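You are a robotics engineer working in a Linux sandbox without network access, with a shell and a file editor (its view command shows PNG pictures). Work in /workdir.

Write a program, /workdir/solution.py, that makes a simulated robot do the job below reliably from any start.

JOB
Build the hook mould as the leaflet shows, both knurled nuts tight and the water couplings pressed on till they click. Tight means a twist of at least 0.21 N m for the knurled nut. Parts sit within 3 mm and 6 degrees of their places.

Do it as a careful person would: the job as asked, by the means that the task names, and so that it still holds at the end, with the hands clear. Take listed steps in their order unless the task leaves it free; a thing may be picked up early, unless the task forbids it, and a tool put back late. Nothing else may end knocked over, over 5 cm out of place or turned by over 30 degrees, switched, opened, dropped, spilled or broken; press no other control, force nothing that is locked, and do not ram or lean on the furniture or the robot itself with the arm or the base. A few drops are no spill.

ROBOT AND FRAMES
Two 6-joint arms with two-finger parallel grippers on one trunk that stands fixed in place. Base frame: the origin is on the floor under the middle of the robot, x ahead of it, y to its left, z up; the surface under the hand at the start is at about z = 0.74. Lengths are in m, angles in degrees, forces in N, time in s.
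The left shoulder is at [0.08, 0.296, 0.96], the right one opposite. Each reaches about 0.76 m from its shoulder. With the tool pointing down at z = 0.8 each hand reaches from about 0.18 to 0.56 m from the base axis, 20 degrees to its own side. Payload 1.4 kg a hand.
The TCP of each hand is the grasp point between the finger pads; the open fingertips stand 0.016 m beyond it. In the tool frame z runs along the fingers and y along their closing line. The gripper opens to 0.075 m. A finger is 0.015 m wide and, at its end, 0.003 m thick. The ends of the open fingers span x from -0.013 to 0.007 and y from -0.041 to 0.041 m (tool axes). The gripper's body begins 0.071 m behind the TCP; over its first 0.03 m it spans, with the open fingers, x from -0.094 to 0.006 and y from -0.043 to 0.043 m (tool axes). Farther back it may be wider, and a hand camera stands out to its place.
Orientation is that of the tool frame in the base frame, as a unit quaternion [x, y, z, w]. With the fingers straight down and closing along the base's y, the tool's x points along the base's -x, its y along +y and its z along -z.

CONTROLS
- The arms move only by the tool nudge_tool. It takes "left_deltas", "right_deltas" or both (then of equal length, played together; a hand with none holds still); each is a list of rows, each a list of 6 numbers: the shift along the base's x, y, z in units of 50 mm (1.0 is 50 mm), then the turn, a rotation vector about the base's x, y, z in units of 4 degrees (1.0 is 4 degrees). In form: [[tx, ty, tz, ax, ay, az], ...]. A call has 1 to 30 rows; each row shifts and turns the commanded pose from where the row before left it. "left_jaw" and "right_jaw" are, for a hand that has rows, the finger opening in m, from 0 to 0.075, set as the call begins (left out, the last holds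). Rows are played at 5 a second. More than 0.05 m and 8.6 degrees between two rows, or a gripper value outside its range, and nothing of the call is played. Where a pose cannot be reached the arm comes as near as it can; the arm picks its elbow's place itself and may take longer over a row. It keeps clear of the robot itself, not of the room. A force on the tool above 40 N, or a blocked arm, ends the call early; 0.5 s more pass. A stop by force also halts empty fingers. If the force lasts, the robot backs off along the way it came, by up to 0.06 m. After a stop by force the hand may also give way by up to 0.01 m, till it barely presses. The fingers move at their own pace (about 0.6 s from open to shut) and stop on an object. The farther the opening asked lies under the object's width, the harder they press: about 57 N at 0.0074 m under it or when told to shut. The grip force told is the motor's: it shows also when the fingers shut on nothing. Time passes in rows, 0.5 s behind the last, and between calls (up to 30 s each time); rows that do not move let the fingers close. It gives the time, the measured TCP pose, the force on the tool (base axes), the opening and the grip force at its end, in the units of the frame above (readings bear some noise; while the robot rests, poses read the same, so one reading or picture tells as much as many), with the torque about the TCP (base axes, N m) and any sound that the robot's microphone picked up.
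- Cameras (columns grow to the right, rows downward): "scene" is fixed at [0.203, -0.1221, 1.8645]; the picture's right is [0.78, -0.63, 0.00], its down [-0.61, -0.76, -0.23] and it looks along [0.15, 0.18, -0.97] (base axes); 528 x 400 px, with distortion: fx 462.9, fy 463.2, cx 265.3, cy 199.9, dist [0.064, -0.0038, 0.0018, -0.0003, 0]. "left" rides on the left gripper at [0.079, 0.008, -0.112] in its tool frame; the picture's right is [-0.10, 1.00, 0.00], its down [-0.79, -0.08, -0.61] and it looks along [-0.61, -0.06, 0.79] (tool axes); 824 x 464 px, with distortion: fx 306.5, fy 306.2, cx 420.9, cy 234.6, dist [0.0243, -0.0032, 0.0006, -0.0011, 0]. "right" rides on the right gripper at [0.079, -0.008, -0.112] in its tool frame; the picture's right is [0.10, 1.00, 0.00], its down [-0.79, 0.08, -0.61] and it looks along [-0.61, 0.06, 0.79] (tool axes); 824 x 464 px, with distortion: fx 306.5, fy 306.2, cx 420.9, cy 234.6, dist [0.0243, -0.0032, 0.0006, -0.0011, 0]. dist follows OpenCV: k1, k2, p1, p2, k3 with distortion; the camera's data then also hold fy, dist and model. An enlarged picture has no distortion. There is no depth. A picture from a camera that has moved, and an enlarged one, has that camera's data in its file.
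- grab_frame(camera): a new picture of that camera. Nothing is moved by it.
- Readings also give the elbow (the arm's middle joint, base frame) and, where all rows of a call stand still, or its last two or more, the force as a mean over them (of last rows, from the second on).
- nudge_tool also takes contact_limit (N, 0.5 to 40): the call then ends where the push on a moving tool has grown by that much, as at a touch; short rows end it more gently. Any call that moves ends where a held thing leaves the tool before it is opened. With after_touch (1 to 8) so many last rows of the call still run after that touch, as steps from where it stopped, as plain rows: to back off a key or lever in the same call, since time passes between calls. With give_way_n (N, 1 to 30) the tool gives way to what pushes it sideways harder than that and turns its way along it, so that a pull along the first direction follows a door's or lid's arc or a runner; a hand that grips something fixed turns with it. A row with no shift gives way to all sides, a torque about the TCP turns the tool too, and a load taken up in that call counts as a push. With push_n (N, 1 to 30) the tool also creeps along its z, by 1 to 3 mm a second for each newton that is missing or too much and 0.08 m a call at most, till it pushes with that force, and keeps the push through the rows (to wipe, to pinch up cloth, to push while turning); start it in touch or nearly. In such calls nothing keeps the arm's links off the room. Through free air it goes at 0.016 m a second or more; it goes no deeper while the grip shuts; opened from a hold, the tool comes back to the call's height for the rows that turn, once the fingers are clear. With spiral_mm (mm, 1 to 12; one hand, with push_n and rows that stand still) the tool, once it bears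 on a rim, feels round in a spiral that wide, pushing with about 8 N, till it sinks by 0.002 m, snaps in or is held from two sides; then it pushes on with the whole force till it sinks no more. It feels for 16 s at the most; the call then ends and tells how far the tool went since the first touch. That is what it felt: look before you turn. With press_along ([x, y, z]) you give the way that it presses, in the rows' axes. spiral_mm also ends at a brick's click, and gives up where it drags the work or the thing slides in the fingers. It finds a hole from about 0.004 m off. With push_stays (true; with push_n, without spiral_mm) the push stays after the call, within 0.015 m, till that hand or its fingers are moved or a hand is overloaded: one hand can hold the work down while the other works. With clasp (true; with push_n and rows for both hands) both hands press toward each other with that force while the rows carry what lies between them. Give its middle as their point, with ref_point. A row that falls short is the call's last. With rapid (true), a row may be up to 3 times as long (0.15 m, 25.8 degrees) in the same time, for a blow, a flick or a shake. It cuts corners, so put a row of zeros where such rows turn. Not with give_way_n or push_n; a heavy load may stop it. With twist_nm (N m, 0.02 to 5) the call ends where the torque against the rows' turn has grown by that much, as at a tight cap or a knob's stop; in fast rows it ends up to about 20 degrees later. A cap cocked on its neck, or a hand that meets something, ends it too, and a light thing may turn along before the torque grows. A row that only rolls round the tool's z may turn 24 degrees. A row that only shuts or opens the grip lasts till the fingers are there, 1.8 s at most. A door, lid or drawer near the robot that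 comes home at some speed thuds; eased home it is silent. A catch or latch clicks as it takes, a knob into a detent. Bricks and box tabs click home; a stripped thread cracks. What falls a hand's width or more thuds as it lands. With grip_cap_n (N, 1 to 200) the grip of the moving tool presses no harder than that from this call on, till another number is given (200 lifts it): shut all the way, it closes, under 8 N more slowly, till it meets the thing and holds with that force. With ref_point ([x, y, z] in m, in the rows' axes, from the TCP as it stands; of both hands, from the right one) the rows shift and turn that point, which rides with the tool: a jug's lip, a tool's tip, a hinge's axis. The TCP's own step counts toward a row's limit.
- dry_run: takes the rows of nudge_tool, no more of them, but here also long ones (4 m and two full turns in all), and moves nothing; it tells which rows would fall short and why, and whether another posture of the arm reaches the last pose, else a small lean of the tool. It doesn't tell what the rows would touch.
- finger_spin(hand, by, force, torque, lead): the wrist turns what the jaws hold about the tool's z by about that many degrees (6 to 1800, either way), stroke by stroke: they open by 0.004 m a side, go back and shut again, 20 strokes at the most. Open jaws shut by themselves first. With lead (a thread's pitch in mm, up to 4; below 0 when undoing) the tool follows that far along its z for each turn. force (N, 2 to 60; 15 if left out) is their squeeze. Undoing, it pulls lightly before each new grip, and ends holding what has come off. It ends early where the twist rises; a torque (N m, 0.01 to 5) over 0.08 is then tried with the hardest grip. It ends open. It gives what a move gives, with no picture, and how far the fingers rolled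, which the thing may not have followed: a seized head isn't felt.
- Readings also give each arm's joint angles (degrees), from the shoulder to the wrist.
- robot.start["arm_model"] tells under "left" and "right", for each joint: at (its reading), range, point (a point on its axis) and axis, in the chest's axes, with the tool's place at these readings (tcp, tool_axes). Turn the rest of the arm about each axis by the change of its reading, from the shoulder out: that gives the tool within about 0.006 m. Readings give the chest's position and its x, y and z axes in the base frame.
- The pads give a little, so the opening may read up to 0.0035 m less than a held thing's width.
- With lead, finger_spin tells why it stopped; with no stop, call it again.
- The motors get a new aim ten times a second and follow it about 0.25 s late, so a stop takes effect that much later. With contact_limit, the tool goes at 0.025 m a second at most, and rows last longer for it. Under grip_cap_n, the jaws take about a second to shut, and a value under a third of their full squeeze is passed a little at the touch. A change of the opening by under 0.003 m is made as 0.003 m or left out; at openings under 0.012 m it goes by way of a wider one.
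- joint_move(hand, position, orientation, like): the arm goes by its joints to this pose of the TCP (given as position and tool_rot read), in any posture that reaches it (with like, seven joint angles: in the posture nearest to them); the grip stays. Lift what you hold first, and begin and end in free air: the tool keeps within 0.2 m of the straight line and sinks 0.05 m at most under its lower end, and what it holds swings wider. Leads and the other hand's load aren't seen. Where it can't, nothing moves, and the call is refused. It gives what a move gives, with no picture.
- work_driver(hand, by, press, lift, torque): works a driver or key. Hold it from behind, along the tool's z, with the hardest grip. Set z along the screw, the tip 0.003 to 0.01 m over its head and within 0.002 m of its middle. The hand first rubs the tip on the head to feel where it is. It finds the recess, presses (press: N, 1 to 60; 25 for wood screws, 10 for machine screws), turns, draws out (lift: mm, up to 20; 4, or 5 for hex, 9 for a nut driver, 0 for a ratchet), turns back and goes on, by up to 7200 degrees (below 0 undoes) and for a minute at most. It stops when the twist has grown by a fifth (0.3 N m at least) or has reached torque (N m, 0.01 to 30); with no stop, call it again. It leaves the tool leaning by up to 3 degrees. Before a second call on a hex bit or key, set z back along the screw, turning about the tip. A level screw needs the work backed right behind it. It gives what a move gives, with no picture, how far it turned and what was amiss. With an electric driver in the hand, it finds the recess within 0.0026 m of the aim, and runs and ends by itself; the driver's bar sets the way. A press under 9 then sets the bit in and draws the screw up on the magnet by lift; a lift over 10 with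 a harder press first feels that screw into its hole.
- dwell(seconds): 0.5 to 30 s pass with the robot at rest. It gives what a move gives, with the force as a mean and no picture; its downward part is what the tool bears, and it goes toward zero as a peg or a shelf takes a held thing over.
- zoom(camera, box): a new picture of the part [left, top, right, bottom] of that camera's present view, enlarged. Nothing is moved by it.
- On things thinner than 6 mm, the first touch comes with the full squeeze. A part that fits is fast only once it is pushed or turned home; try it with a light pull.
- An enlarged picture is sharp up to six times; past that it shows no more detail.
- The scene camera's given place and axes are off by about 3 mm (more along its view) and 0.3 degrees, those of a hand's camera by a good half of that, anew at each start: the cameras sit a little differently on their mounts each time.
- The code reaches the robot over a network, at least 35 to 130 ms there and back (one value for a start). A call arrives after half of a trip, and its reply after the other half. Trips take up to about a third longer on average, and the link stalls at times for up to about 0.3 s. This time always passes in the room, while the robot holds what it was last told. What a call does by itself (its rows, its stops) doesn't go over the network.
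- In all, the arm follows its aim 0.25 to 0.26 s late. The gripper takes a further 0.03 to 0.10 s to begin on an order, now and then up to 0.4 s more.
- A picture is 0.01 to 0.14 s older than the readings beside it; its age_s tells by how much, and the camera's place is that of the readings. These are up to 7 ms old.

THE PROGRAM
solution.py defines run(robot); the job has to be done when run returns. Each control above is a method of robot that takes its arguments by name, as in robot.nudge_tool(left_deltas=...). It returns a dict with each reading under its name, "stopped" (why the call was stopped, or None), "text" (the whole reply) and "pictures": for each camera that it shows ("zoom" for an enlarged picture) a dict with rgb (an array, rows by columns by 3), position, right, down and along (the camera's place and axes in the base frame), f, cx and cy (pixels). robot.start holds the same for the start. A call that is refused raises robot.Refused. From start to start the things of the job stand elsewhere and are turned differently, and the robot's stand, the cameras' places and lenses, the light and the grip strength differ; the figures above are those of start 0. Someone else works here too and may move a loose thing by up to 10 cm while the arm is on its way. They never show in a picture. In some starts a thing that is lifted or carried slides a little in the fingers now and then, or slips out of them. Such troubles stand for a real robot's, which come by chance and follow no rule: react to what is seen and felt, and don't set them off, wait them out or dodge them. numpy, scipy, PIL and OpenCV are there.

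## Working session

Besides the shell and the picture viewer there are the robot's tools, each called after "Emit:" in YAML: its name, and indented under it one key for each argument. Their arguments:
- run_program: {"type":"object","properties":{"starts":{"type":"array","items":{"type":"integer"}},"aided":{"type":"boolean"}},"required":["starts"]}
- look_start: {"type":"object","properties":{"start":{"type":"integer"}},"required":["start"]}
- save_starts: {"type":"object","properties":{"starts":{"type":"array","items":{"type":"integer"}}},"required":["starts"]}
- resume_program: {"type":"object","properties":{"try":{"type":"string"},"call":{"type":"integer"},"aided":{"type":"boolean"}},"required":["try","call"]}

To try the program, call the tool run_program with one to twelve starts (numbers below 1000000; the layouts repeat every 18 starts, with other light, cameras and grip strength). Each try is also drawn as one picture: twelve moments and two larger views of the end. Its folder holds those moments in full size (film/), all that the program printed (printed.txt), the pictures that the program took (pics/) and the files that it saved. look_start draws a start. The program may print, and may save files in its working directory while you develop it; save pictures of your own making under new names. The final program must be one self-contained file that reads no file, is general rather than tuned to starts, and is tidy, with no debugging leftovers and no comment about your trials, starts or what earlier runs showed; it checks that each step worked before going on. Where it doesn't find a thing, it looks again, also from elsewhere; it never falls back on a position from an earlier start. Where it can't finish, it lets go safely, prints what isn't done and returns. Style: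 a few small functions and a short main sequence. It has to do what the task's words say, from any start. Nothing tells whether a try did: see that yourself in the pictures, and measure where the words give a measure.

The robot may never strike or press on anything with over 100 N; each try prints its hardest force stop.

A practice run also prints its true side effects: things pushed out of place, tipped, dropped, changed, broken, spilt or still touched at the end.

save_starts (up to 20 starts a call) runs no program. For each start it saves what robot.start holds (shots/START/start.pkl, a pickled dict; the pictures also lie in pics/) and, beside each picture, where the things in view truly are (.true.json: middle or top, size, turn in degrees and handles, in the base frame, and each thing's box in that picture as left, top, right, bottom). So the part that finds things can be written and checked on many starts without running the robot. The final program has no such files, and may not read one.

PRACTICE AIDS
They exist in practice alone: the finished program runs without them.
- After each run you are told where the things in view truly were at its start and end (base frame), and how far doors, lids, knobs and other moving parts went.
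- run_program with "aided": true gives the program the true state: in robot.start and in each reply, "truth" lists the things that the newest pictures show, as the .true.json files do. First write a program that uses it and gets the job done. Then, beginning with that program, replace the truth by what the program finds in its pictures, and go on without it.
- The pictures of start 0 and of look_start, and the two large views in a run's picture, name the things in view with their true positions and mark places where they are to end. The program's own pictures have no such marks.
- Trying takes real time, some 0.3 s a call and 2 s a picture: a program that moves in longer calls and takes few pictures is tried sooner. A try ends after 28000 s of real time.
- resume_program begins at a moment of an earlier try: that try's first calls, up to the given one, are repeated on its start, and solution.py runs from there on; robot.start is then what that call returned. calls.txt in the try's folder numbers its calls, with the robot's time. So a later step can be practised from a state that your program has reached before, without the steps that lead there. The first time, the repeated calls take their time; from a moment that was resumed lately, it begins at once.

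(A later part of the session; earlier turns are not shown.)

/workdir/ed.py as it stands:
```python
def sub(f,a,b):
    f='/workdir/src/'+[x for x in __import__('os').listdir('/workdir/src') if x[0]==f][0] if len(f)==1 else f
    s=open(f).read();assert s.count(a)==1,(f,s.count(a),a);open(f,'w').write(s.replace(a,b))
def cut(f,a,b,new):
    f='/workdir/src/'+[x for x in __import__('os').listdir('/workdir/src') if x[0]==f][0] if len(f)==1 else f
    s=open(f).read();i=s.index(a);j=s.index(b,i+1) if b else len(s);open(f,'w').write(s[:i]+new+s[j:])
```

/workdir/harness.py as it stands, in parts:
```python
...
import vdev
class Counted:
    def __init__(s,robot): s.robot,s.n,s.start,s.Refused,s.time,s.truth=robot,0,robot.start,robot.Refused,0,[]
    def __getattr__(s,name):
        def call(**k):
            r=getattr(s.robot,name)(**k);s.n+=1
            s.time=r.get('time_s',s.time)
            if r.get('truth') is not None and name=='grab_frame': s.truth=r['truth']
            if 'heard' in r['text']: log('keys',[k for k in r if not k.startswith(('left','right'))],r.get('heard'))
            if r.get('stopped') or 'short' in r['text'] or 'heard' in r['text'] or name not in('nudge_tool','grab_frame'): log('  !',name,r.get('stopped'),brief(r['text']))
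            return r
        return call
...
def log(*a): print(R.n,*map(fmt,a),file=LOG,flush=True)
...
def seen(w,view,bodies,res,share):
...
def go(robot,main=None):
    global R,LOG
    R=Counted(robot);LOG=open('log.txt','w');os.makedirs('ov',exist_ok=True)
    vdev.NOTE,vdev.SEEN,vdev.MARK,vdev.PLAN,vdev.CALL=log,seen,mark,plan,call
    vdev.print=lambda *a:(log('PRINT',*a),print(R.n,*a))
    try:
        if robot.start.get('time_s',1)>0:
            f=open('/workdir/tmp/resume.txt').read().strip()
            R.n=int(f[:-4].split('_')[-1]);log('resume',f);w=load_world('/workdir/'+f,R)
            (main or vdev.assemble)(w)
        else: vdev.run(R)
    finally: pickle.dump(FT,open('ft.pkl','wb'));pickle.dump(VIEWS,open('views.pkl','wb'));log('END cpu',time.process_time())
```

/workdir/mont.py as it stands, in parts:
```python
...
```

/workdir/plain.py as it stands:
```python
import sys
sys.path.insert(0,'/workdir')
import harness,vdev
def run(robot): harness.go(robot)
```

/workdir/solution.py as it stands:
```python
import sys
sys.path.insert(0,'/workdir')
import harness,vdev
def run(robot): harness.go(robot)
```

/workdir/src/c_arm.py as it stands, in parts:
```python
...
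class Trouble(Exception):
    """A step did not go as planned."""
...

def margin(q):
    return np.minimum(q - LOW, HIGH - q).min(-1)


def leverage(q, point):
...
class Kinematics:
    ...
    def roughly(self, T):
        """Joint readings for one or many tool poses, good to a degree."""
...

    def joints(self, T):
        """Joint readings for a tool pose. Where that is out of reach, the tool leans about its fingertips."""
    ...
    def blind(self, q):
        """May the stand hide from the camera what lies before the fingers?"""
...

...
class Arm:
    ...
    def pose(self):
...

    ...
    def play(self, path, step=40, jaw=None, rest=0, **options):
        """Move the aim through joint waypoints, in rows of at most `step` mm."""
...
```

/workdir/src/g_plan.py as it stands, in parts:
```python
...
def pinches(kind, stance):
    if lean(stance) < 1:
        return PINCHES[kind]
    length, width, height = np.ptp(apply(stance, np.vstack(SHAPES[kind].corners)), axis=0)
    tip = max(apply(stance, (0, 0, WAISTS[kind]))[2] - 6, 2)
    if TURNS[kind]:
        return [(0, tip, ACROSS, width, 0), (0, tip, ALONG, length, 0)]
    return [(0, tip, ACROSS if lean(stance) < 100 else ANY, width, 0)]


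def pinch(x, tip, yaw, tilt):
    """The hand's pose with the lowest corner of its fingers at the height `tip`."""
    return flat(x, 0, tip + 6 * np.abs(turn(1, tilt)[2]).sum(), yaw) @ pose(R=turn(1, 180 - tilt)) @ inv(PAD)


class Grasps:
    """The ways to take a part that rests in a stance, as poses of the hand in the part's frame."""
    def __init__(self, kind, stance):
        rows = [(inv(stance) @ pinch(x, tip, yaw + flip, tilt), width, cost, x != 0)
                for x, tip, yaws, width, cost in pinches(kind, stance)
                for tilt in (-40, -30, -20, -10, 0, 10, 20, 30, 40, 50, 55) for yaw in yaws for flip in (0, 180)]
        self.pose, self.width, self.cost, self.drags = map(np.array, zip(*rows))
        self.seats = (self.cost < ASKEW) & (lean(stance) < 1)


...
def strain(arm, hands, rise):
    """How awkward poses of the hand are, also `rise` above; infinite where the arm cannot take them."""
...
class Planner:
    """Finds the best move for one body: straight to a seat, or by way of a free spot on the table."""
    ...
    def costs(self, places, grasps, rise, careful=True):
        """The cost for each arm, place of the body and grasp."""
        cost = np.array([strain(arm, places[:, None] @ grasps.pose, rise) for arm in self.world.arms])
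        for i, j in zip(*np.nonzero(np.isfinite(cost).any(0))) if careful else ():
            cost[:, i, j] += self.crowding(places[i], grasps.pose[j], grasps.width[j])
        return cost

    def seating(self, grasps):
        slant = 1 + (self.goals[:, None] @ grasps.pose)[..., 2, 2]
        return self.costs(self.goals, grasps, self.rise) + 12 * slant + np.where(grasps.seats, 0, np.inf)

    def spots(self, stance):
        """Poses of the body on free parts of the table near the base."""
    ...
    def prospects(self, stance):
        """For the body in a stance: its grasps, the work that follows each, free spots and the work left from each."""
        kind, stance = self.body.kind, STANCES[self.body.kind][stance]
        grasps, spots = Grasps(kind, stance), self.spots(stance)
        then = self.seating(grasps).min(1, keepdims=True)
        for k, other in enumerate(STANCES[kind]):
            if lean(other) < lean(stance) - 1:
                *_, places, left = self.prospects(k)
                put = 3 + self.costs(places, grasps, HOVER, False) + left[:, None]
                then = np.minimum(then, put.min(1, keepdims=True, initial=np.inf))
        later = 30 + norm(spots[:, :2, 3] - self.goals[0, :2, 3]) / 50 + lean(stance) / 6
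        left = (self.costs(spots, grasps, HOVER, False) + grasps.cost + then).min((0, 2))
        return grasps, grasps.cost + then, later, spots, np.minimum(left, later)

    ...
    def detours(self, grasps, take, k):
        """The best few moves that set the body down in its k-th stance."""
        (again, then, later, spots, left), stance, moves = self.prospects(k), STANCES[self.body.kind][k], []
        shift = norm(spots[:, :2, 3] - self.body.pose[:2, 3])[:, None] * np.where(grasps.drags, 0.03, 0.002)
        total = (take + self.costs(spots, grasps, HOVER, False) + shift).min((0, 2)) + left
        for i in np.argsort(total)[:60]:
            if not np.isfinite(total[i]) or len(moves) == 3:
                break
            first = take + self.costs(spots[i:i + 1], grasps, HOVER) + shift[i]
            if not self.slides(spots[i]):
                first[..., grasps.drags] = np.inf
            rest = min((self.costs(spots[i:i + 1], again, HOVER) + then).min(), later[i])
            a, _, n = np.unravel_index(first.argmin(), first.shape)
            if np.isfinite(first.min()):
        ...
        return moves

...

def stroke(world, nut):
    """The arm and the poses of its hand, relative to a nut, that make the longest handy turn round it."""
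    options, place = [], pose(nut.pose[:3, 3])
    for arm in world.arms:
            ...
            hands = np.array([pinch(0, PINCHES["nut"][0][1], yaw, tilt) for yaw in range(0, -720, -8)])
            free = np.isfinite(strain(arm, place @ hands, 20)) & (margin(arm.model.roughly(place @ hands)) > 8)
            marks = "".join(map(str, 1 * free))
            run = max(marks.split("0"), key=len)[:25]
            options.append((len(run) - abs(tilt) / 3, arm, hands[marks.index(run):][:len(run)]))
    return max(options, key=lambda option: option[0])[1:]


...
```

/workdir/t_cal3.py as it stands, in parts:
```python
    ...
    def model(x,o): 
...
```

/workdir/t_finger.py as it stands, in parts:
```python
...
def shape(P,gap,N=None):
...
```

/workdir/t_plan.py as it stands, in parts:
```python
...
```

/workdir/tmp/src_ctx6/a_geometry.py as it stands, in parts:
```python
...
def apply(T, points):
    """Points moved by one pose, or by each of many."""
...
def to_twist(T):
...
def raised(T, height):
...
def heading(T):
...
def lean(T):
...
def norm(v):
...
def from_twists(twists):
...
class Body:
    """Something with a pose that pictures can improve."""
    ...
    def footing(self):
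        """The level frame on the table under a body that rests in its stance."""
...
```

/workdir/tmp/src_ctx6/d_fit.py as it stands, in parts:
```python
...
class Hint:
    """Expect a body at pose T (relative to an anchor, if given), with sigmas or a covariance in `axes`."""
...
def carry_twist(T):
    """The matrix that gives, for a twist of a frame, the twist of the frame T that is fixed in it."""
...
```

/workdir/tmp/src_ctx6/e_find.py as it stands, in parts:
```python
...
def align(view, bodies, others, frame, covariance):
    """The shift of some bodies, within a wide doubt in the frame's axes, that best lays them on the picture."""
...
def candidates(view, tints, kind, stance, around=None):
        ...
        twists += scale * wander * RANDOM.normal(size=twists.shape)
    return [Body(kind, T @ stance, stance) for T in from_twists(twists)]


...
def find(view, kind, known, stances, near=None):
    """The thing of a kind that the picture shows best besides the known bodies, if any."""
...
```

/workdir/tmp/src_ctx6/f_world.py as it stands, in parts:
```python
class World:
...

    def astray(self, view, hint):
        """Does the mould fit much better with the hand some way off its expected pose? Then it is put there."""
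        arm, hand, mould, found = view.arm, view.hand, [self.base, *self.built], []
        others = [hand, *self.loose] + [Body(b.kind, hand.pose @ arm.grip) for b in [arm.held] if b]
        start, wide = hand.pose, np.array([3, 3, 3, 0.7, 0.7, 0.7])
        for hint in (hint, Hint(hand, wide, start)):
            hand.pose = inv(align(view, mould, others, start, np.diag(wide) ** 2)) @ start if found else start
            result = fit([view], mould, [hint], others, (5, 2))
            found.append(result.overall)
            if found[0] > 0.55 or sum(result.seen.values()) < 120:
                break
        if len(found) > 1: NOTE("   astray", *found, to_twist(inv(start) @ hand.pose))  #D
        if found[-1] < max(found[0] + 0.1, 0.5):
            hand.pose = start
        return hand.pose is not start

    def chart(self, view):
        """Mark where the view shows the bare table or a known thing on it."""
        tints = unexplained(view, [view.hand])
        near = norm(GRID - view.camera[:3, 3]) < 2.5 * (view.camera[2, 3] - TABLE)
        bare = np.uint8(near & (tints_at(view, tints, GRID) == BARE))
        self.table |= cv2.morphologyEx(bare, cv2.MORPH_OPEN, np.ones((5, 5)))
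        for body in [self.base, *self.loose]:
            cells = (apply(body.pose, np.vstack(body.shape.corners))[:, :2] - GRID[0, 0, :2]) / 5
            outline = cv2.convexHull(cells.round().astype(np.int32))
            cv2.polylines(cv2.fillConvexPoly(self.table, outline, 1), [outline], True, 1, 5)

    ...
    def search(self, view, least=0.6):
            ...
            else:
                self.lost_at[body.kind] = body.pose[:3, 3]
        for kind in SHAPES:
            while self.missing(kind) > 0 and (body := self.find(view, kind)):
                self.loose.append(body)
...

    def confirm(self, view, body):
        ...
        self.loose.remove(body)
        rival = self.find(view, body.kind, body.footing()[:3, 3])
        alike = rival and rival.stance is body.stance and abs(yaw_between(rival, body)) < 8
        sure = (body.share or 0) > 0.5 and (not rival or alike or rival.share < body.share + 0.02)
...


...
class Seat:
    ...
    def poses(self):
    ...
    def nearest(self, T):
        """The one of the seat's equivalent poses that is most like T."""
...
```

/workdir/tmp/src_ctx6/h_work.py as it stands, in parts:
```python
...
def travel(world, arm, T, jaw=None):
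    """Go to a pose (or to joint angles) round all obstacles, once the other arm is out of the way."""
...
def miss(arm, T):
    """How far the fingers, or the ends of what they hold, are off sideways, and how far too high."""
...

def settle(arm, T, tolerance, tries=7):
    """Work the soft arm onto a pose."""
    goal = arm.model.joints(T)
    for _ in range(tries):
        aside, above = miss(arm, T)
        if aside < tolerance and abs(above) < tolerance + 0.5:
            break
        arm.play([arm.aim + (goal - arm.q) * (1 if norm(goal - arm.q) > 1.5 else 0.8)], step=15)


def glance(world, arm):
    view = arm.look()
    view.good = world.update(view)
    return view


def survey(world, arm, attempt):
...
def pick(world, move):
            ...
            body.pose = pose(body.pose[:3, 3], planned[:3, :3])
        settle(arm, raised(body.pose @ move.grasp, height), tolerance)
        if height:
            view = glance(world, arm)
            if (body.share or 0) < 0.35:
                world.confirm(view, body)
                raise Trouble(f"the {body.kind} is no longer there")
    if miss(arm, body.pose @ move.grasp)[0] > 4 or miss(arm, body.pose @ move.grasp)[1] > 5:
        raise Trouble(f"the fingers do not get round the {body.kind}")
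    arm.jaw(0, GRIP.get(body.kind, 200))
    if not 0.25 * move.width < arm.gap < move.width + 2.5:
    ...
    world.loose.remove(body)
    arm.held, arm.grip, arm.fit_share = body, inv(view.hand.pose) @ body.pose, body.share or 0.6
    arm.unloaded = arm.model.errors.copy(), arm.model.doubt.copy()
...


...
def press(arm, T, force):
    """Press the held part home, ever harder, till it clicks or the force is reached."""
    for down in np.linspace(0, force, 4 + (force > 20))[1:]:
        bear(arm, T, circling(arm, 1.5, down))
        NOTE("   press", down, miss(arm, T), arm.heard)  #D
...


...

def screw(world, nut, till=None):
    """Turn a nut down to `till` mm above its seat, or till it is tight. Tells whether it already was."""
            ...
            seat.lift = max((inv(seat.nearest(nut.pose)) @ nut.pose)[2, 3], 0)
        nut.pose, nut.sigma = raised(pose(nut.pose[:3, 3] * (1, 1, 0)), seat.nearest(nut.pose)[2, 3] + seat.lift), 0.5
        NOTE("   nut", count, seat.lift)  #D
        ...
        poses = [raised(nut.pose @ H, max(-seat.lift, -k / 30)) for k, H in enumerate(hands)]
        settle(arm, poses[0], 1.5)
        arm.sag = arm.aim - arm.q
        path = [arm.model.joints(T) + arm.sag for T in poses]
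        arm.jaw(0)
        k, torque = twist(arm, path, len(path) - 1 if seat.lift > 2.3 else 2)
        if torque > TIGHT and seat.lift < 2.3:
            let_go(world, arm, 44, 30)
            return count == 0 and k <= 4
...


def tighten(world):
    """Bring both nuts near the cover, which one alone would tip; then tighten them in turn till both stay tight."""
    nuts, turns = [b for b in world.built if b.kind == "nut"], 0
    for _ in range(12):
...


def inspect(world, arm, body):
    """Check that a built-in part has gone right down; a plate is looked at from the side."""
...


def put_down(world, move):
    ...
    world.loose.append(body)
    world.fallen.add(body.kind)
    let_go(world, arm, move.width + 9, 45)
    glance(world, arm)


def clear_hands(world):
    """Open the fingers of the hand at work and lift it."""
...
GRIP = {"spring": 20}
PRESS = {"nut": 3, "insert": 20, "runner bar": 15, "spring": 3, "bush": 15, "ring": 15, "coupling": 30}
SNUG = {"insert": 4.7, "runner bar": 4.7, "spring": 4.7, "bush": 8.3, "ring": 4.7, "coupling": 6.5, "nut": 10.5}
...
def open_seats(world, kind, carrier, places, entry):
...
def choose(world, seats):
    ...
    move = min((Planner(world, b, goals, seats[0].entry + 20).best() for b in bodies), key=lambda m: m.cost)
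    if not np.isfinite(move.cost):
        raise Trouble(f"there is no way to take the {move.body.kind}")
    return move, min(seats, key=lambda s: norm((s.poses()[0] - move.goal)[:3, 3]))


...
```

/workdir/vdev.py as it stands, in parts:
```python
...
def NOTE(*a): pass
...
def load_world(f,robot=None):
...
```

```bash
cd /workdir; cat > tmp/e2.py <<'E'
import sys;sys.path.insert(0,'/workdir')
from ed import *
sub('c','''def margin(q):
    return np.minimum(q - LOW, HIGH - q).min(-1)
''','''def margin(q):
    """The degrees left to the nearest joint limit; those of a nearly straight elbow count less."""
    return np.minimum(np.minimum(q - LOW, HIGH - q).min(-1), (q[..., 2] - LOW[2]) * (q[..., 2] + 10) / 100)
''')
sub('g','''        slant = 1 + (self.goals[:, None] @ grasps.pose)[..., 2, 2]
        return self.costs(self.goals, grasps, self.rise) + 12 * slant + np.where(grasps.seats, 0, np.inf)
''','''        """The cost of fitting the body; a push bends the wrist least where that stands right above it."""
        lever = norm((grasps.pose @ inv(TCP))[:, :2, 3] - (grasps.pose @ PAD)[:, :2, 3])
        slant = 5 * (1 + grasps.pose[:, 2, 2]) + (lever / 70) ** 2
        return self.costs(self.goals, grasps, self.rise) + np.where(grasps.seats, slant, np.inf)
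''')
sub('g','(margin(arm.model.roughly(place @ hands)) > 8)','(margin(arm.model.roughly(place @ hands)) > 6)')
sub('g','options.append((len(run) - abs(tilt) / 3, arm,','options.append((len(run) - abs(tilt) / 3 - RANDOM.uniform(0, chance), arm,')
sub('g','def stroke(world, nut):','def stroke(world, nut, chance):')
cut('g','    length, width, height = np.ptp(','def pinch(x','''    corners = apply(stance, np.vstack(SHAPES[kind].corners))
    (length, width, _), middle = np.ptp(corners, axis=0), (corners[:, 0].max() + corners[:, 0].min()) / 2
    tip = max(apply(stance, (0, 0, WAISTS[kind]))[2] - 6, 2)
    if TURNS[kind]:
        return [(0, tip, ACROSS, width, 0), (0, tip, ALONG, length, 0)]
    if lean(stance) > 100:
        return [(0, tip, ANY, width, 0)]
    return [(0, tip, ACROSS, width, 0), (middle, tip, ALONG, length, ASKEW), (0, tip, [25, 155], width + 6, ASKEW + 2)]


''')
sub('g','width, cost, x != 0)','width, cost, abs(x) > 20)')
sub('g','''            if lean(other) < lean(stance) - 1:
                *_, places, left = self.prospects(k)
                put = 3 + self.costs(places, grasps, HOVER, False) + left[:, None]
''','''            if lean(other) < lean(stance) - 1:
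                *_, places, left = self.prospects(k)
                put = 3 + self.costs(places, grasps, HOVER, False) + left[:, None] + np.where(grasps.cost < ASKEW, 0, np.inf)
''')
sub('g','''        shift = norm(spots[:, :2, 3] - self.body.pose[:2, 3])[:, None] * np.where(grasps.drags, 0.03, 0.002)
''','''        shift = norm(spots[:, :2, 3] - self.body.pose[:2, 3])[:, None] * np.where(grasps.drags, 0.03, 0.002)
        shift[:, (grasps.cost >= ASKEW) & (stance is not self.body.stance)] = np.inf
''')
# relocation
cut('f','    def astray(self, view, hint):','    def chart(','''    def astray(self, view, hint):
        """Where the mould fits badly, try the hand some way off its expected pose, then the mould shifted on the table.

        Tells whether it was the hand, which is then put there.
        """
        arm, hand, mould, start = view.arm, view.hand, [self.base, *self.built], view.hand.pose
        others = [hand, *self.loose] + [Body(b.kind, start @ arm.grip) for b in [arm.held] if b]
        first, slid = fit([view], mould, [hint], others, (5, 2)), carry_twist(inv(self.base.pose) @ start) * (20, 20, 0, 0, 0, 7)
        wide = np.diag([3, 3, 3, 0.7, 0.7, 0.7]) ** 2
        for doubt in (wide, slid @ slid.T + wide / 9) if first.overall < 0.55 and sum(first.seen.values()) > 120 else ():
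            hand.pose = start
            hand.pose = inv(align(view, mould, others, start, doubt)) @ start
            share = fit([view], mould, [Hint(hand, doubt, start)], others, (5, 2)).overall
            NOTE("   astray", first.overall, share, to_twist(inv(start) @ hand.pose))  #D
            if doubt is wide and share > max(first.overall + 0.1, 0.5):
                return True
            if share > max(first.overall + 0.2, 0.58):
                shift = Body("base", start @ inv(hand.pose) @ self.base.pose).footing() @ inv(self.base.pose)
                NOTE("PRINT mould shifted", to_twist(inv(self.base.pose) @ shift @ self.base.pose))  #D
                for body in mould:
                    body.pose = shift @ body.pose
        hand.pose = start
        return False

''')
sub('f','''        rival = self.find(view, body.kind, body.footing()[:3, 3])
        alike = rival and rival.stance''','''        kinds = ("spring", "coupling") if body.shape.tint == BLUE else (body.kind,)
        rivals = [b for kind in kinds if (b := self.find(view, kind, body.footing()[:3, 3]))]
        rival = max(rivals, key=lambda b: b.share + 0.05 * (b.kind == "coupling"), default=None)
        alike = rival and rival.stance''')
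sub('f','alike = rival and rival.stance is body.stance and','alike = rival and rival.kind == body.kind and rival.stance is body.stance and')
sub('f','''        self.lost_at[body.kind] = body.pose[:3, 3]
        return sure
''','''        else:
            self.lose(body)
        return sure

    def lose(self, body):
        """Note where a part was last; from now on it may lie in any stance."""
        self.lost_at[body.kind] = body.pose[:3, 3]
        self.fallen.add(body.kind)
''')
sub('e','''    return [Body(kind, T @ stance, stance) for T in from_twists(twists)]
''','''    reversed_too = np.r_[twists, twists[:2 * (period == 360)] + (0, 0, 0, 0, 0, 180)]
    return [Body(kind, T @ stance, stance) for T in from_twists(reversed_too)]
''')
cut('h','def settle(','def glance(','''def settle(arm, T, tolerance, tries=7):
    """Work the soft arm onto a pose, but ease off if something holds it up. Gives how far off it stays."""
    goal, sag = arm.model.joints(T), arm.aim - arm.q
    for _ in range(tries):
        aside, above = miss(arm, T)
        if aside < tolerance and abs(above) < tolerance + 0.5:
            break
        if np.abs(arm.aim - arm.q - sag).max() > 4 + (arm.held.shape.high[0] / 20 if arm.held else 0):
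            NOTE("PRINT held up", arm.aim - arm.q, sag, aside, above)  #D
            arm.play([arm.q + sag], step=15)
            break
        arm.play([arm.aim + (goal - arm.q) * (1 if norm(goal - arm.q) > 1.5 else 0.8)], step=15)
    return np.abs(miss(arm, T)).max()


''')
sub('h','''        settle(arm, raised(body.pose @ move.grasp, height), tolerance)
        if height:
            view = glance(world, arm)
            if (body.share or 0) < 0.35:
''','''        if settle(arm, raised(body.pose @ move.grasp, height), tolerance) > 4.5 + height / 4:
            raise Trouble(f"the fingers do not get round the {body.kind}")
        if height:
            view = glance(world, arm)
            if (body.share or 0) < 0.35 and not arm.model.blind(arm.q):
''')
cut('h','    if miss(arm, body.pose @ move.grasp)[0] > 4','    arm.jaw(0, GRIP','')
sub('h','@ body.pose, body.share or 0.6','@ body.pose, max(body.share or 0, 0.6)')
sub('h','''    for down in np.linspace(0, force, 4 + (force > 20))[1:]:
''','''    for down in np.linspace(0, force, 4)[1:] if force <= 20 else (8, 15, 20, 24, force):
''')
sub('h','"coupling": 30}','"coupling": 28}')
cut('h','def screw(','        nut.pose, nut.sigma = raised(','''def screw(world, nut, chance, till=None):
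    """Turn a nut down to `till` mm above its seat, or till it is tight. Tells whether it already was."""
    (arm, hands), seat = stroke(world, nut, chance), world.built[nut]
    travel(world, arm, raised(pose(nut.pose[:3, 3]) @ hands[0], 28), jaw=44)
    for count in range(16):
        nut.sigma = 1.5
        if glance(world, arm).good and (nut.share or 0) > 0.4:
            seat.lift = max((inv(seat.nearest(nut.pose)) @ nut.pose)[2, 3], 0)
''')
sub('h','''        settle(arm, poses[0], 1.5)
''','''        if not count:
            settle(arm, raised(poses[0], 17), 2.5)
        if settle(arm, poses[0], 1.5) > 4:
            raise Trouble("the fingers do not get round a nut")
''')
sub('h','''        arm.jaw(0)
        k, torque''','''        arm.jaw(0)
        if not 25 < arm.gap < 32:
            raise Trouble("the fingers missed a nut")
        k, torque''')
cut('h','    nuts, turns = [b for b','def inspect(','''    nuts, turns, failures = [b for b in world.built if b.kind == "nut"], 0, 0
    while turns < 10 and failures < 5:
        try:
            if screw(world, nuts[turns % 2], 6 * failures, 2.3 if turns < 2 else None) and turns > 2:
                return True
            turns += 1
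        except Trouble as trouble:
            print(trouble)
            clear_hands(world)
            failures += 1
    return False


''')
sub('h','''        world.fallen.add(body.kind)
        world.lost_at[body.kind] = (arm.pose @ arm.grip)[:3, 3]
''','''        body.pose = arm.pose @ arm.grip
        world.lose(body)
''')
E
python tmp/e2.py; ls tmp/world*.pkl | wc -l; (python t_plan.py 0 1 2 3 4 5 6 7 8 > tmp/p1.txt 2>&1 &) ; python t_plan.py 9 10 11 12 13 14 15 16 17 > tmp/p2.txt 2>&1; sleep 20; cat tmp/p1.txt tmp/p2.txt
```

```text
18
9 56s spaL0/10 spaR1/0 ejeL5/30h sprR1/0 sprL7/40> sprL1/0 pocL2/20 insR1/10 insR3/30 insL5/30 insL5/20> insL2/10 runL6/0> runL3/20 covR1/10 nutL0/10 nutR0/10 busL3/10 rinR1/20 couL9/0> couL6/40> couL0/10 couL10/0> couL7/40> couR0/10
10 43s spaL1/20 spaR3/30 ejeR8/40h sprR4/20 sprL14/55 pocL13/40h insR2/0 insR3/0 insL4/30 insL8/10> insL5/30 runL7/0> runR4/30 covR3/10 nutR1/20 nutL1/20 busR2/20 rinR3/30 couR7/50> couR1/20 couL8/50> couL2/20
11 41s spaL0/10 spaR5/40 ejeR6/20> ejeR1/10 sprR1/0 sprR2/0 pocL2/20 insR1/10 insR2/20 insL3/20 insL6/20> insR1/10 runR3/20 covR0/10 nutL0/10 nutR2/20 busL3/20 rinR1/10 couL9/40> couR0/10 couL10/20> couL7/40> couR0/10
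12 44s spaL0/10 spaR1/10 ejeL4/20h sprL1/0 sprL3/10 pocL0/10 insR1/10 insL1/0 insL1/10 insL3/10 runL3/20 covR1/20 nutR0/10 nutL2/20 busR1/20 rinR1/20 couL9/0> couL6/50> couL0/10 couL10/0> couL6/40> couL0/10
13 44s spaR1/10 spaL1/10 ejeL7/40h sprR8/40> sprL1/0 sprL10/50> sprR3/0 pocL11/30h insR2/10 insL2/10 insR3/20 insL3/10 runL3/20 covR2/20 nutR0/10 nutL0/10 busL1/20 rinR2/20 couL7/50> couL1/10 couL7/50> couR1/10
14 18s spaR0/10 spaL0/10 ejeL7/40h sprL1/0 sprR2/0 pocL6/40 insL1/10 insL2/0 insL3/20 insR5/0 runR3/20 covR3/20 nutR0/10 nutL0/10 busR1/20 rinR2/20 couL7/50> couL1/10
15 44s spaR0/10 spaL1/10 ejeR5/30h sprR1/0 sprL3/0 pocL1/20 insL2/20 insR2/10 insL3/20 insR5/10> insR1/10 runR3/20 covR13/30D>h covR0/10 nutR1/20 nutL3/30 busR0/10 rinR1/10 couL8/50> couL0/10 couL9/0> couL7/40> couR0/10
16 35s spaL0/10 spaL4/0> spaR0/10 ejeL5/30h sprR1/0 sprL2/0 pocL2/20 insR1/10 insR3/20 insR3/30 insL5/0> insL2/10 runR3/20 covR1/20 nutR0/10 nutL0/10 busR1/20 rinR1/20 couL7/50> couL0/10 couL7/40> couR0/10
17 51s spaR0/10 spaL0/10 ejeR1/10 sprR1/0 sprL1/0 pocL1/20 insR1/10 insL1/10 insL3/20 insR15/10> insR1/0 runR3/20 covR1/10 nutR0/10 nutL7/30> nutL0/10 busR0/10 rinR4/20 couL6/40> couL0/10 couL9/10> couL7/40> couR0/10
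```

```bash
cd /workdir; sleep 15; cat tmp/p1.txt; cat > tmp/pl10.py <<'E'
import sys;sys.path.insert(0,'/workdir')
from vdev import *
w=load_world("tmp/world10.pkl")
print(w.base.pose[:2,3],heading(w.base.pose),[(b.kind,b.pose[:2,3].round(),round(heading(b.pose))) for b in w.loose if b.kind in('spring','pocket plate','ejector plate')])
for step in STEPS[:3]:
    for _ in range(12):
        seats=open_seats(w,*step)
        if not seats: break
        m,seat=choose(w,seats);b=m.body
        if b.kind=='spring':
            P=Planner(w,b,[T for s in seats for T in s.poses()],38);g=Grasps('spring',b.stance);take=P.costs(b.pose[None],g,HOVER)+g.cost;S=P.seating(g)
            print(b.pose[:2,3],'take',take.min((1,2)),'seat',S.min((1,2)),'chosen',m.cost,[x.cost for x in P.detours(g,take,0)])
        b.pose=m.goal
        if m.stance is None: w.loose.remove(b);w.built[b]=seat
        else: b.stance=m.stance
E
python tmp/pl10.py
```

```text
0 35s spaL1/10 spaL1/20 ejeL2/10 sprL1/0 sprR3/0 pocL1/20 insL1/0 insR2/10 insL3/10 insR5/0> insL2/10 runL5/20 covR3/30 nutL0/10 nutR3/30 busL2/10 rinR2/20 couL6/50> couL0/10 couL7/40> couL0/10
1 54s spaR0/10 spaL1/10 ejeL6/30h sprL4/0> sprR1/0 sprR8/50 pocL13/40h insR2/10 insL2/20 insR3/0 insL16/55> insL2/10 runR16/50> runR3/20 covR13/20D>h covR2/20 nutR0/10 nutL5/40 busR1/20 rinR1/20 couL7/50> couL1/20 couL9/0> couL7/40> couR0/10
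2 40s spaR0/10 spaL2/20 ejeR7/40h sprR1/0 sprL5/0> sprR1/0 pocL5/0> pocR1/20 insR2/10 insR2/0 insR3/0 insL4/30 runR3/20 covR2/20 nutR0/10 nutL3/30 busR1/20 rinR3/30 couL7/40> couR0/10 couL8/50> couR1/20
3 64s spaL0/10 spaR0/10 ejeR1/10 sprR1/0 sprR7/20> sprL1/0 pocL0/10 insL1/10 insR1/10 insR9/30> insR1/0 insL9/30> insL2/10 runL3/20 covR0/10 nutR0/10 nutL1/0 busR3/30 rinR1/10 couL9/10> couR7/50> couR0/10 couR10/10> couL7/50> couL0/10
4 33s spaR3/30 spaL4/30 ejeL10/50h sprL1/0 sprL4/20 pocL4/30 insL2/10 insL2/0 insL3/10 insL5/0 runL3/20 covR7/30> covL1/20 nutL0/10 nutR2/20 busR4/0> busL1/20 rinR5/0> rinL1/20 couL10/0> couL6/40> couL0/10
5 52s spaR1/10 spaL5/30> spaL0/10 ejeL1/10 sprR1/0 sprL3/0 pocL0/10 insR1/10 insL1/0 insL5/20> insL1/10 insR12/20> insR1/10 runL3/20 covR0/10 nutL0/10 nutR0/10 busR0/10 rinR5/20 couL9/0> couL6/40> couL0/10 couL17/30> couL6/50> couL0/10
6 37s spaL0/10 spaR2/20 ejeL6/30h sprL1/0 sprR3/20 pocL6/10 insL1/10 insL1/10 insL2/10 insR5/0> insR2/10 runL6/10> runL3/20 covR3/30 nutL0/10 nutR0/10 busR2/20 rinR2/20 couL6/40> couL0/10 couL7/50> couL1/20
7 44s spaL0/10 spaR0/10 ejeL1/10 sprR1/0 sprL5/30 pocL1/10 insR1/10 insL1/10 insL2/0 insL3/30 runR11/40> runR3/20 covR15/30D>h covR1/20 nutR0/10 nutL3/30 busR1/20 rinR2/20 couL6/40> couL0/10 couL7/50> couR1/10
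8 37s spaL0/10 spaR0/10 ejeL5/30h sprL1/0 sprR1/0 pocL3/10 insL1/10 insL2/20 insR2/20 insL4/10 runL3/20 covR1/20 nutL0/10 nutR0/10 busR1/20 rinR3/20 couL6/50> couL0/10 couL7/40> couR0/10
[500.49 -55.95] 91.12663603937392 [('pocket plate', array([621., 233.]), 72), ('ejector plate', array([ 611., -112.]), 86), ('spring', array([417.,  90.]), 0), ('spring', array([675., -23.]), 0)]
[416.92  90.14] take [-0.    0.67] seat [5.96 2.07] chosen 4.118138123541321 [np.float64(5.335733046685954), np.float64(5.349745291960385), np.float64(5.413514905438168)]
[674.59 -22.61] take [6.76 7.97] seat [5.96 5.9 ] chosen 13.890536045669872 [np.float64(18.499202686067793), np.float64(18.51201702864914), np.float64(18.51748824165599)]
```

```bash
cd /workdir; cat > tmp/e3.py <<'E'
import sys;sys.path.insert(0,'/workdir')
from ed import *
sub('h','''    if not np.isfinite(move.cost):
        raise''','''    if not np.isfinite(move.cost):
        world.loose.remove(move.body)
        world.lose(move.body)
        raise''')
sub('/workdir/harness.py',"            r=getattr(s.robot,name)(**k);s.n+=1\n","            if s.n>CAP: raise SystemExit('call cap')\n            r=getattr(s.robot,name)(**k);s.n+=1\n")
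sub('/workdir/harness.py',"class Counted:","CAP=1750\nclass Counted:")
sub('/workdir/harness.py',"    finally: pickle","    except SystemExit: log('PRINT call cap')\n    finally: log('rss',__import__('resource').getrusage(0).ru_maxrss//1024);pickle")
E
python tmp/e3.py; cp plain.py solution.py; free -m; df -h /workdir | tail -1; du -sh runs; /usr/bin/time -v python t_world.py 45 2>&1 | grep -i "maximum res\|Elapsed\|Error\|Traceback"
```

```text
               total        used        free      shared  buff/cache   available
Mem:            3984         349        3561          13         311        3635
Swap:              0           0           0
/dev/vda        252G  4.5G   77G   6% /
2.9G	runs
```

```bash
cd /workdir; cat t_world.py | head -30; python - <<'E'
import sys,resource,runpy
sys.argv=['t_world.py','45']
import shutil;shutil.copy('tmp/world9.pkl','tmp/w9.bak')
runpy.run_path('t_world.py',run_name='__main__')
from vdev import *
w=load_world('tmp/world9.pkl')
for step in STEPS[:2]: choose(w,open_seats(w,*step))
choose(w,open_seats(w,'coupling','base',*STEPS[-1][2:]))
print(resource.getrusage(0).ru_maxrss//1024)
E
```

```text
from vdev import *
def compare(w,st):
    T=truth(st);G=min((T[0].pose@flat(0,0,0,a)@inv(w.base.pose) for a in (0,180)),key=lambda G:abs(heading(G)))
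    out=[];used=set()
    for t in T[1:]:
        c=[(norm((G@b.pose-t.pose)[:3,3]),b) for b in w.loose if b.kind==t.kind]
        d,b=min(c,key=lambda c:c[0]) if c else (99,None)
        if d>10: out.append(f'MISS {t.kind}{t.pose[:2,3]}');continue
        used.add(b);per={'insert':360}.get(t.kind,180);e=(heading(G@b.pose)-heading(t.pose)+per/2)%per-per/2
        if t.kind in('ring','nut','bush','spring'): e=0
        if d>5 or abs(e)>4: out.append(f'{t.kind} {d:.1f} {e:.0f}')
    return out+[f'[{b.kind} {(G@b.pose)[:2,3].round()}]' for b in w.loose if b not in used and b.kind not in('coupling','nut','wooden block')],G
if __name__=='__main__':
  for st in map(int,sys.argv[1:]):
    arms,V=survey_views(glob.glob(f'runs/01[23]_start{st}')[0]);w=World(list(arms.values()));t=time.time()
    for k in (0,6): 
        if not w.calibrate([V[k+i] for i in (5,1,2,0,4,3)]): print('FAIL')
    o,G=compare(w,st)
    print(st,round(time.time()-t),{k:w.missing(k) for k in SHAPES if w.missing(k)},*o)
    save_world(w,f'tmp/world{st%18}.pkl')
45 17 {}
361
```

```bash
cd /workdir; python - <<'E'
from ed import *
sub('g','''        cost = np.array([strain(arm, places[:, None] @ grasps.pose, rise) for arm in self.world.arms])
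''','''        batches = [some_places[:, None] @ grasps.pose for some_places in np.array_split(places, len(places) // 20 + 1)]
        cost = np.array([np.vstack([strain(arm, hands, rise) for hands in batches]) for arm in self.world.arms])
''')
import resource,time
from vdev import *
w=load_world('tmp/world9.pkl');print(resource.getrusage(0).ru_maxrss//1024);t=time.time()
import cProfile,pstats
p=cProfile.Profile();p.enable()
for step in STEPS[:3]: choose(w,open_seats(w,*step))
choose(w,open_seats(w,'coupling','base',*STEPS[-1][2:]))
p.disable();pstats.Stats(p).sort_stats('cumtime').print_stats(14)
print(resource.getrusage(0).ru_maxrss//1024,time.time()-t)
E
```

```text
82
         1258654 function calls (1255382 primitive calls) in 8.875 seconds

   Ordered by: cumulative time
   List reduced from 213 to 14 due to restriction <14>

   ncalls  tottime  percall  cumtime  percall filename:lineno(function)
        4    0.000    0.000    8.875    2.219 /workdir/src/h_work.py:361(choose)
   3270/8    0.001    0.000    8.874    1.109 {built-in method builtins.min}
       11    0.000    0.000    8.872    0.807 /workdir/src/h_work.py:364(<genexpr>)
        7    0.001    0.000    8.867    1.267 /workdir/src/g_plan.py:134(best)
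       58    0.120    0.002    8.562    0.148 /workdir/src/g_plan.py:93(costs)
        6    0.002    0.000    6.166    1.028 /workdir/src/g_plan.py:148(detours)
    45535    0.071    0.000    4.668    0.000 /workdir/src/g_plan.py:85(crowding)
      6/4    0.003    0.001    3.974    0.993 /workdir/src/g_plan.py:119(prospects)
     6483    0.511    0.000    3.953    0.001 /workdir/src/g_plan.py:72(clearance)
      568    0.090    0.000    3.768    0.007 /workdir/src/g_plan.py:60(strain)
       13    0.001    0.000    3.621    0.279 /workdir/src/g_plan.py:101(seating)
     6483    1.408    0.000    2.662    0.000 /workdir/src/d_fit.py:70(distance)
     1136    0.546    0.000    2.314    0.002 /workdir/src/c_arm.py:95(room)
    42317    1.685    0.000    1.685    0.000 {method 'reduce' of 'numpy.ufunc' objects}


144 8.888960599899292
```

Emit:
run_program:
  starts: [198,202,204,206,207,209,210,211,212,213,214,215]
  aided: true

```text
start 198: the program crashed; ended at 9 s after 4 calls; force stops 0; side effects: none; picture: runs/039_start198/film.png
truly, at the start (base frame, m): mould base middle [0.41, 0.09, 0.789], turned -90.0 degrees; spacer block middle [0.553, 0.272, 0.755], turned -82.0 degrees; return spring middle [0.323, 0.286, 0.75], turned 169.0 degrees; spacer block middle [0.257, -0.043, 0.755], turned -83.0 degrees; return spring middle [0.36, -0.1, 0.75], turned 154.0 degrees; ejector plate middle [0.536, 0.144, 0.767], turned 124.0 degrees; pocket plate middle [0.561, 0.487, 0.748], turned 45.0 degrees; cavity insert middle [0.255, 0.303, 0.748], turned 38.0 degrees; cavity insert middle [0.381, 0.305, 0.748], turned 118.0 degrees; cavity insert middle [0.423, -0.173, 0.748], turned -179.0 degrees; cavity insert middle [0.296, -0.221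, 0.748], turned -155.0 degrees; runner bar middle [0.299, 0.178, 0.748], turned 143.0 degrees; cover plate middle [0.502, -0.187, 0.751], turned -91.0 degrees; sprue bush middle [0.239, 0.085, 0.755], turned 87.0 degrees; locating ring middle [0.375, -0.343, 0.745], turned -124.0 degrees; knurled nut middle [0.347, 0.475, 0.747], turned -21.0 degrees
truly, at the end (base frame, m): mould base middle [0.41, 0.09, 0.789], turned -90.0 degrees; spacer block middle [0.553, 0.272, 0.755], turned -82.0 degrees; return spring middle [0.323, 0.286, 0.75], turned 169.0 degrees; spacer block middle [0.257, -0.043, 0.755], turned -83.0 degrees; return spring middle [0.36, -0.1, 0.75], turned 154.0 degrees; ejector plate middle [0.536, 0.144, 0.767], turned 124.0 degrees; pocket plate middle [0.561, 0.487, 0.748], turned 45.0 degrees; cavity insert middle [0.255, 0.303, 0.748], turned 38.0 degrees; cavity insert middle [0.381, 0.305, 0.748], turned 118.0 degrees; cavity insert middle [0.423, -0.173, 0.748], turned -179.0 degrees; cavity insert middle [0.296, -0.221, 0.748], turned -155.0 degrees; runner bar middle [0.299, 0.178, 0.748], turned 143.0 degrees; cover plate middle [0.502, -0.187, 0.751], turned -91.0 degrees; sprue bush middle [0.239, 0.085, 0.755], turned 87.0 degrees; locating ring middle [0.375, -0.343, 0.745], turned -124.0 degrees; knurled nut middle [0.347, 0.475, 0.747], turned -21.0 degrees
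Traceback (most recent call last):
  File "solution.py", line 4, in run
    def run(robot): harness.go(robot)
                    ~~~~~~~~~~^^^^^^^
  File "/workdir/harness.py", line 57, in go
    else: vdev.run(R)
          ~~~~~~~~^^^
  File "/workdir/src/h_work.py", line 417, in run
    if all(any(survey(world, arm, attempt) for attempt in range(4)) for arm in world.arms):
       ~~~^^^^^^^^^^^^^^^^^^^^^^^^^^^^^^^^^^^^^^^^^^^^^^^^^^^^^^^^^^^^^^^^^^^^^^^^^^^^^^^^
  File "/workdir/src/h_work.py", line 417, in <genexpr>
    if all(any(survey(world, arm, attempt) for attempt in range(4)) for arm in world.arms):
           ~~~^^^^^^^^^^^^^^^^^^^^^^^^^^^^^^^^^^^^^^^^^^^^^^^^^^^^^
  File "/workdir/src/h_work.py", line 417, in <genexpr>
    if all(any(survey(world, arm, attempt) for attempt in range(4)) for arm in world.arms):
               ~~~~~~^^^^^^^^^^^^^^^^^^^^^
  File "/workdir/src/h_work.py", line 52, in survey
    views.append(arm.look())
                 ~~~~~~~~^^
  File "/workdir/harness.py", line 45, in look
    v=_look(a,*k);v.file=max(glob.glob('pics/*.png'),key=lambda f:int(os.path.basename(f).split('_')[0]));return v
  File "/workdir/src/c_arm.py", line 181, in look
    self.note(self.robot.grab_frame(camera=self.name))
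    ~~~~~~~~~^^^^^^^^^^^^^^^^^^^^^^^^^^^^^^^^^^^^^^^^^
  File "/workdir/src/c_arm.py", line 165, in note
    R = Rotation.from_quat(reply[self.name + "_tool_rot"]).as_matrix()
                           ~~~~~^^^^^^^^^^^^^^^^^^^^^^^^^
KeyError: 'left_tool_rot'

start 202: the program crashed; ended at 7 s after 4 calls; force stops 0; side effects: none; picture: runs/039_start202/film.png
truly, at the start (base frame, m): mould base middle [0.504, 0.11, 0.789], turned -91.0 degrees; spacer block middle [0.614, 0.179, 0.755], turned -12.0 degrees; return spring middle [0.428, 0.17, 0.75], turned -106.0 degrees; spacer block middle [0.56, -0.09, 0.755], turned -44.0 degrees; return spring middle [0.461, -0.057, 0.75], turned 102.0 degrees; ejector plate middle [0.646, 0.031, 0.767], turned 96.0 degrees; pocket plate middle [0.618, 0.498, 0.748], turned -175.0 degrees; cavity insert middle [0.361, 0.228, 0.748], turned 119.0 degrees; cavity insert middle [0.349, 0.439, 0.748], turned 90.0 degrees; cavity insert middle [0.389, -0.017, 0.748], turned -154.0 degrees; cavity insert middle [0.373, 0.158, 0.748], turned 2.0 degrees; runner bar middle [0.463, 0.363, 0.748], turned -56.0 degrees; cover plate middle [0.632, -0.218, 0.751], turned 162.0 degrees; sprue bush middle [0.438, -0.228, 0.755], turned -176.0 degrees; locating ring middle [0.447, -0.169, 0.745], turned -31.0 degrees; knurled nut middle [0.321, 0.058, 0.747], turned -88.0 degrees
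truly, at the end (base frame, m): mould base middle [0.504, 0.11, 0.789], turned -91.0 degrees; spacer block middle [0.614, 0.179, 0.755], turned -12.0 degrees; return spring middle [0.428, 0.17, 0.75], turned -106.0 degrees; spacer block middle [0.56, -0.09, 0.755], turned -44.0 degrees; return spring middle [0.461, -0.057, 0.75], turned 102.0 degrees; ejector plate middle [0.646, 0.031, 0.767], turned 96.0 degrees; pocket plate middle [0.618, 0.498, 0.748], turned -175.0 degrees; cavity insert middle [0.361, 0.228, 0.748], turned 119.0 degrees; cavity insert middle [0.349, 0.439, 0.748], turned 90.0 degrees; cavity insert middle [0.389, -0.017, 0.748], turned -154.0 degrees; cavity insert middle [0.373, 0.158, 0.748], turned 2.0 degrees; runner bar middle [0.463, 0.363, 0.748], turned -56.0 degrees; cover plate middle [0.632, -0.218, 0.751], turned 162.0 degrees; sprue bush middle [0.438, -0.228, 0.755], turned -176.0 degrees; locating ring middle [0.447, -0.169, 0.745], turned -31.0 degrees; knurled nut middle [0.321, 0.058, 0.747], turned -88.0 degrees
Traceback (most recent call last):
  File "solution.py", line 4, in run
    def run(robot): harness.go(robot)
                    ~~~~~~~~~~^^^^^^^
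  File "/workdir/harness.py", line 57, in go
    else: vdev.run(R)
          ~~~~~~~~^^^
  File "/workdir/src/h_work.py", line 417, in run
    if all(any(survey(world, arm, attempt) for attempt in range(4)) for arm in world.arms):
       ~~~^^^^^^^^^^^^^^^^^^^^^^^^^^^^^^^^^^^^^^^^^^^^^^^^^^^^^^^^^^^^^^^^^^^^^^^^^^^^^^^^
  File "/workdir/src/h_work.py", line 417, in <genexpr>
    if all(any(survey(world, arm, attempt) for attempt in range(4)) for arm in world.arms):
           ~~~^^^^^^^^^^^^^^^^^^^^^^^^^^^^^^^^^^^^^^^^^^^^^^^^^^^^^
  File "/workdir/src/h_work.py", line 417, in <genexpr>
    if all(any(survey(world, arm, attempt) for attempt in range(4)) for arm in world.arms):
               ~~~~~~^^^^^^^^^^^^^^^^^^^^^
  File "/workdir/src/h_work.py", line 52, in survey
    views.append(arm.look())
                 ~~~~~~~~^^
  File "/workdir/harness.py", line 45, in look
    v=_look(a,*k);v.file=max(glob.glob('pics/*.png'),key=lambda f:int(os.path.basename(f).split('_')[0]));return v
  File "/workdir/src/c_arm.py", line 181, in look
    self.note(self.robot.grab_frame(camera=self.name))
    ~~~~~~~~~^^^^^^^^^^^^^^^^^^^^^^^^^^^^^^^^^^^^^^^^^
  File "/workdir/src/c_arm.py", line 165, in note
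    R = Rotation.from_quat(reply[self.name + "_tool_rot"]).as_matrix()
                           ~~~~~^^^^^^^^^^^^^^^^^^^^^^^^^
KeyError: 'left_tool_rot'

start 204: the program crashed; ended at 7 s after 4 calls; force stops 0; side effects: none; picture: runs/039_start204/film.png
truly, at the start (base frame, m): mould base middle [0.475, 0.045, 0.789], turned -96.0 degrees; spacer block middle [0.344, 0.226, 0.755], turned -13.0 degrees; return spring middle [0.391, 0.177, 0.75], turned 94.0 degrees; spacer block middle [0.573, -0.144, 0.755], turned 163.0 degrees; return spring middle [0.387, -0.101, 0.75], turned -176.0 degrees; ejector plate middle [0.593, 0.008, 0.767], turned -95.0 degrees; pocket plate middle [0.606, 0.312, 0.748], turned 101.0 degrees; cavity insert middle [0.282, 0.36, 0.748], turned -115.0 degrees; cavity insert middle [0.497, 0.401, 0.748], turned -65.0 degrees; cavity insert middle [0.33, -0.077, 0.748], turned 29.0 degrees; cavity insert middle [0.467, -0.247, 0.748], turned -34.0 degrees; runner bar middle [0.28, 0.289, 0.748], turned 10.0 degrees; cover plate middle [0.643, -0.252, 0.751], turned -16.0 degrees; sprue bush middle [0.325, -0.218, 0.755], turned -105.0 degrees; locating ring middle [0.327, -0.312, 0.745], turned -91.0 degrees; knurled nut middle [0.483, 0.289, 0.747], turned 21.0 degrees
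truly, at the end (base frame, m): mould base middle [0.475, 0.045, 0.789], turned -96.0 degrees; spacer block middle [0.344, 0.226, 0.755], turned -13.0 degrees; return spring middle [0.391, 0.177, 0.75], turned 94.0 degrees; spacer block middle [0.573, -0.144, 0.755], turned 163.0 degrees; return spring middle [0.387, -0.101, 0.75], turned -176.0 degrees; ejector plate middle [0.593, 0.008, 0.767], turned -95.0 degrees; pocket plate middle [0.606, 0.312, 0.748], turned 101.0 degrees; cavity insert middle [0.282, 0.36, 0.748], turned -115.0 degrees; cavity insert middle [0.497, 0.401, 0.748], turned -65.0 degrees; cavity insert middle [0.33, -0.077, 0.748], turned 29.0 degrees; cavity insert middle [0.467, -0.247, 0.748], turned -34.0 degrees; runner bar middle [0.28, 0.289, 0.748], turned 10.0 degrees; cover plate middle [0.643, -0.252, 0.751], turned -16.0 degrees; sprue bush middle [0.325, -0.218, 0.755], turned -105.0 degrees; locating ring middle [0.327, -0.312, 0.745], turned -91.0 degrees; knurled nut middle [0.483, 0.289, 0.747], turned 21.0 degrees
Traceback (most recent call last):
  File "solution.py", line 4, in run
    def run(robot): harness.go(robot)
                    ~~~~~~~~~~^^^^^^^
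  File "/workdir/harness.py", line 57, in go
    else: vdev.run(R)
          ~~~~~~~~^^^
  File "/workdir/src/h_work.py", line 417, in run
    if all(any(survey(world, arm, attempt) for attempt in range(4)) for arm in world.arms):
       ~~~^^^^^^^^^^^^^^^^^^^^^^^^^^^^^^^^^^^^^^^^^^^^^^^^^^^^^^^^^^^^^^^^^^^^^^^^^^^^^^^^
  File "/workdir/src/h_work.py", line 417, in <genexpr>
    if all(any(survey(world, arm, attempt) for attempt in range(4)) for arm in world.arms):
           ~~~^^^^^^^^^^^^^^^^^^^^^^^^^^^^^^^^^^^^^^^^^^^^^^^^^^^^^
  File "/workdir/src/h_work.py", line 417, in <genexpr>
    if all(any(survey(world, arm, attempt) for attempt in range(4)) for arm in world.arms):
               ~~~~~~^^^^^^^^^^^^^^^^^^^^^
  File "/workdir/src/h_work.py", line 52, in survey
    views.append(arm.look())
                 ~~~~~~~~^^
  File "/workdir/harness.py", line 45, in look
    v=_look(a,*k);v.file=max(glob.glob('pics/*.png'),key=lambda f:int(os.path.basename(f).split('_')[0]));return v
  File "/workdir/src/c_arm.py", line 181, in look
    self.note(self.robot.grab_frame(camera=self.name))
    ~~~~~~~~~^^^^^^^^^^^^^^^^^^^^^^^^^^^^^^^^^^^^^^^^^
  File "/workdir/src/c_arm.py", line 165, in note
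    R = Rotation.from_quat(reply[self.name + "_tool_rot"]).as_matrix()
                           ~~~~~^^^^^^^^^^^^^^^^^^^^^^^^^
KeyError: 'left_tool_rot'

start 206: the program crashed; ended at 8 s after 4 calls; force stops 0; side effects: none; picture: runs/039_start206/film.png
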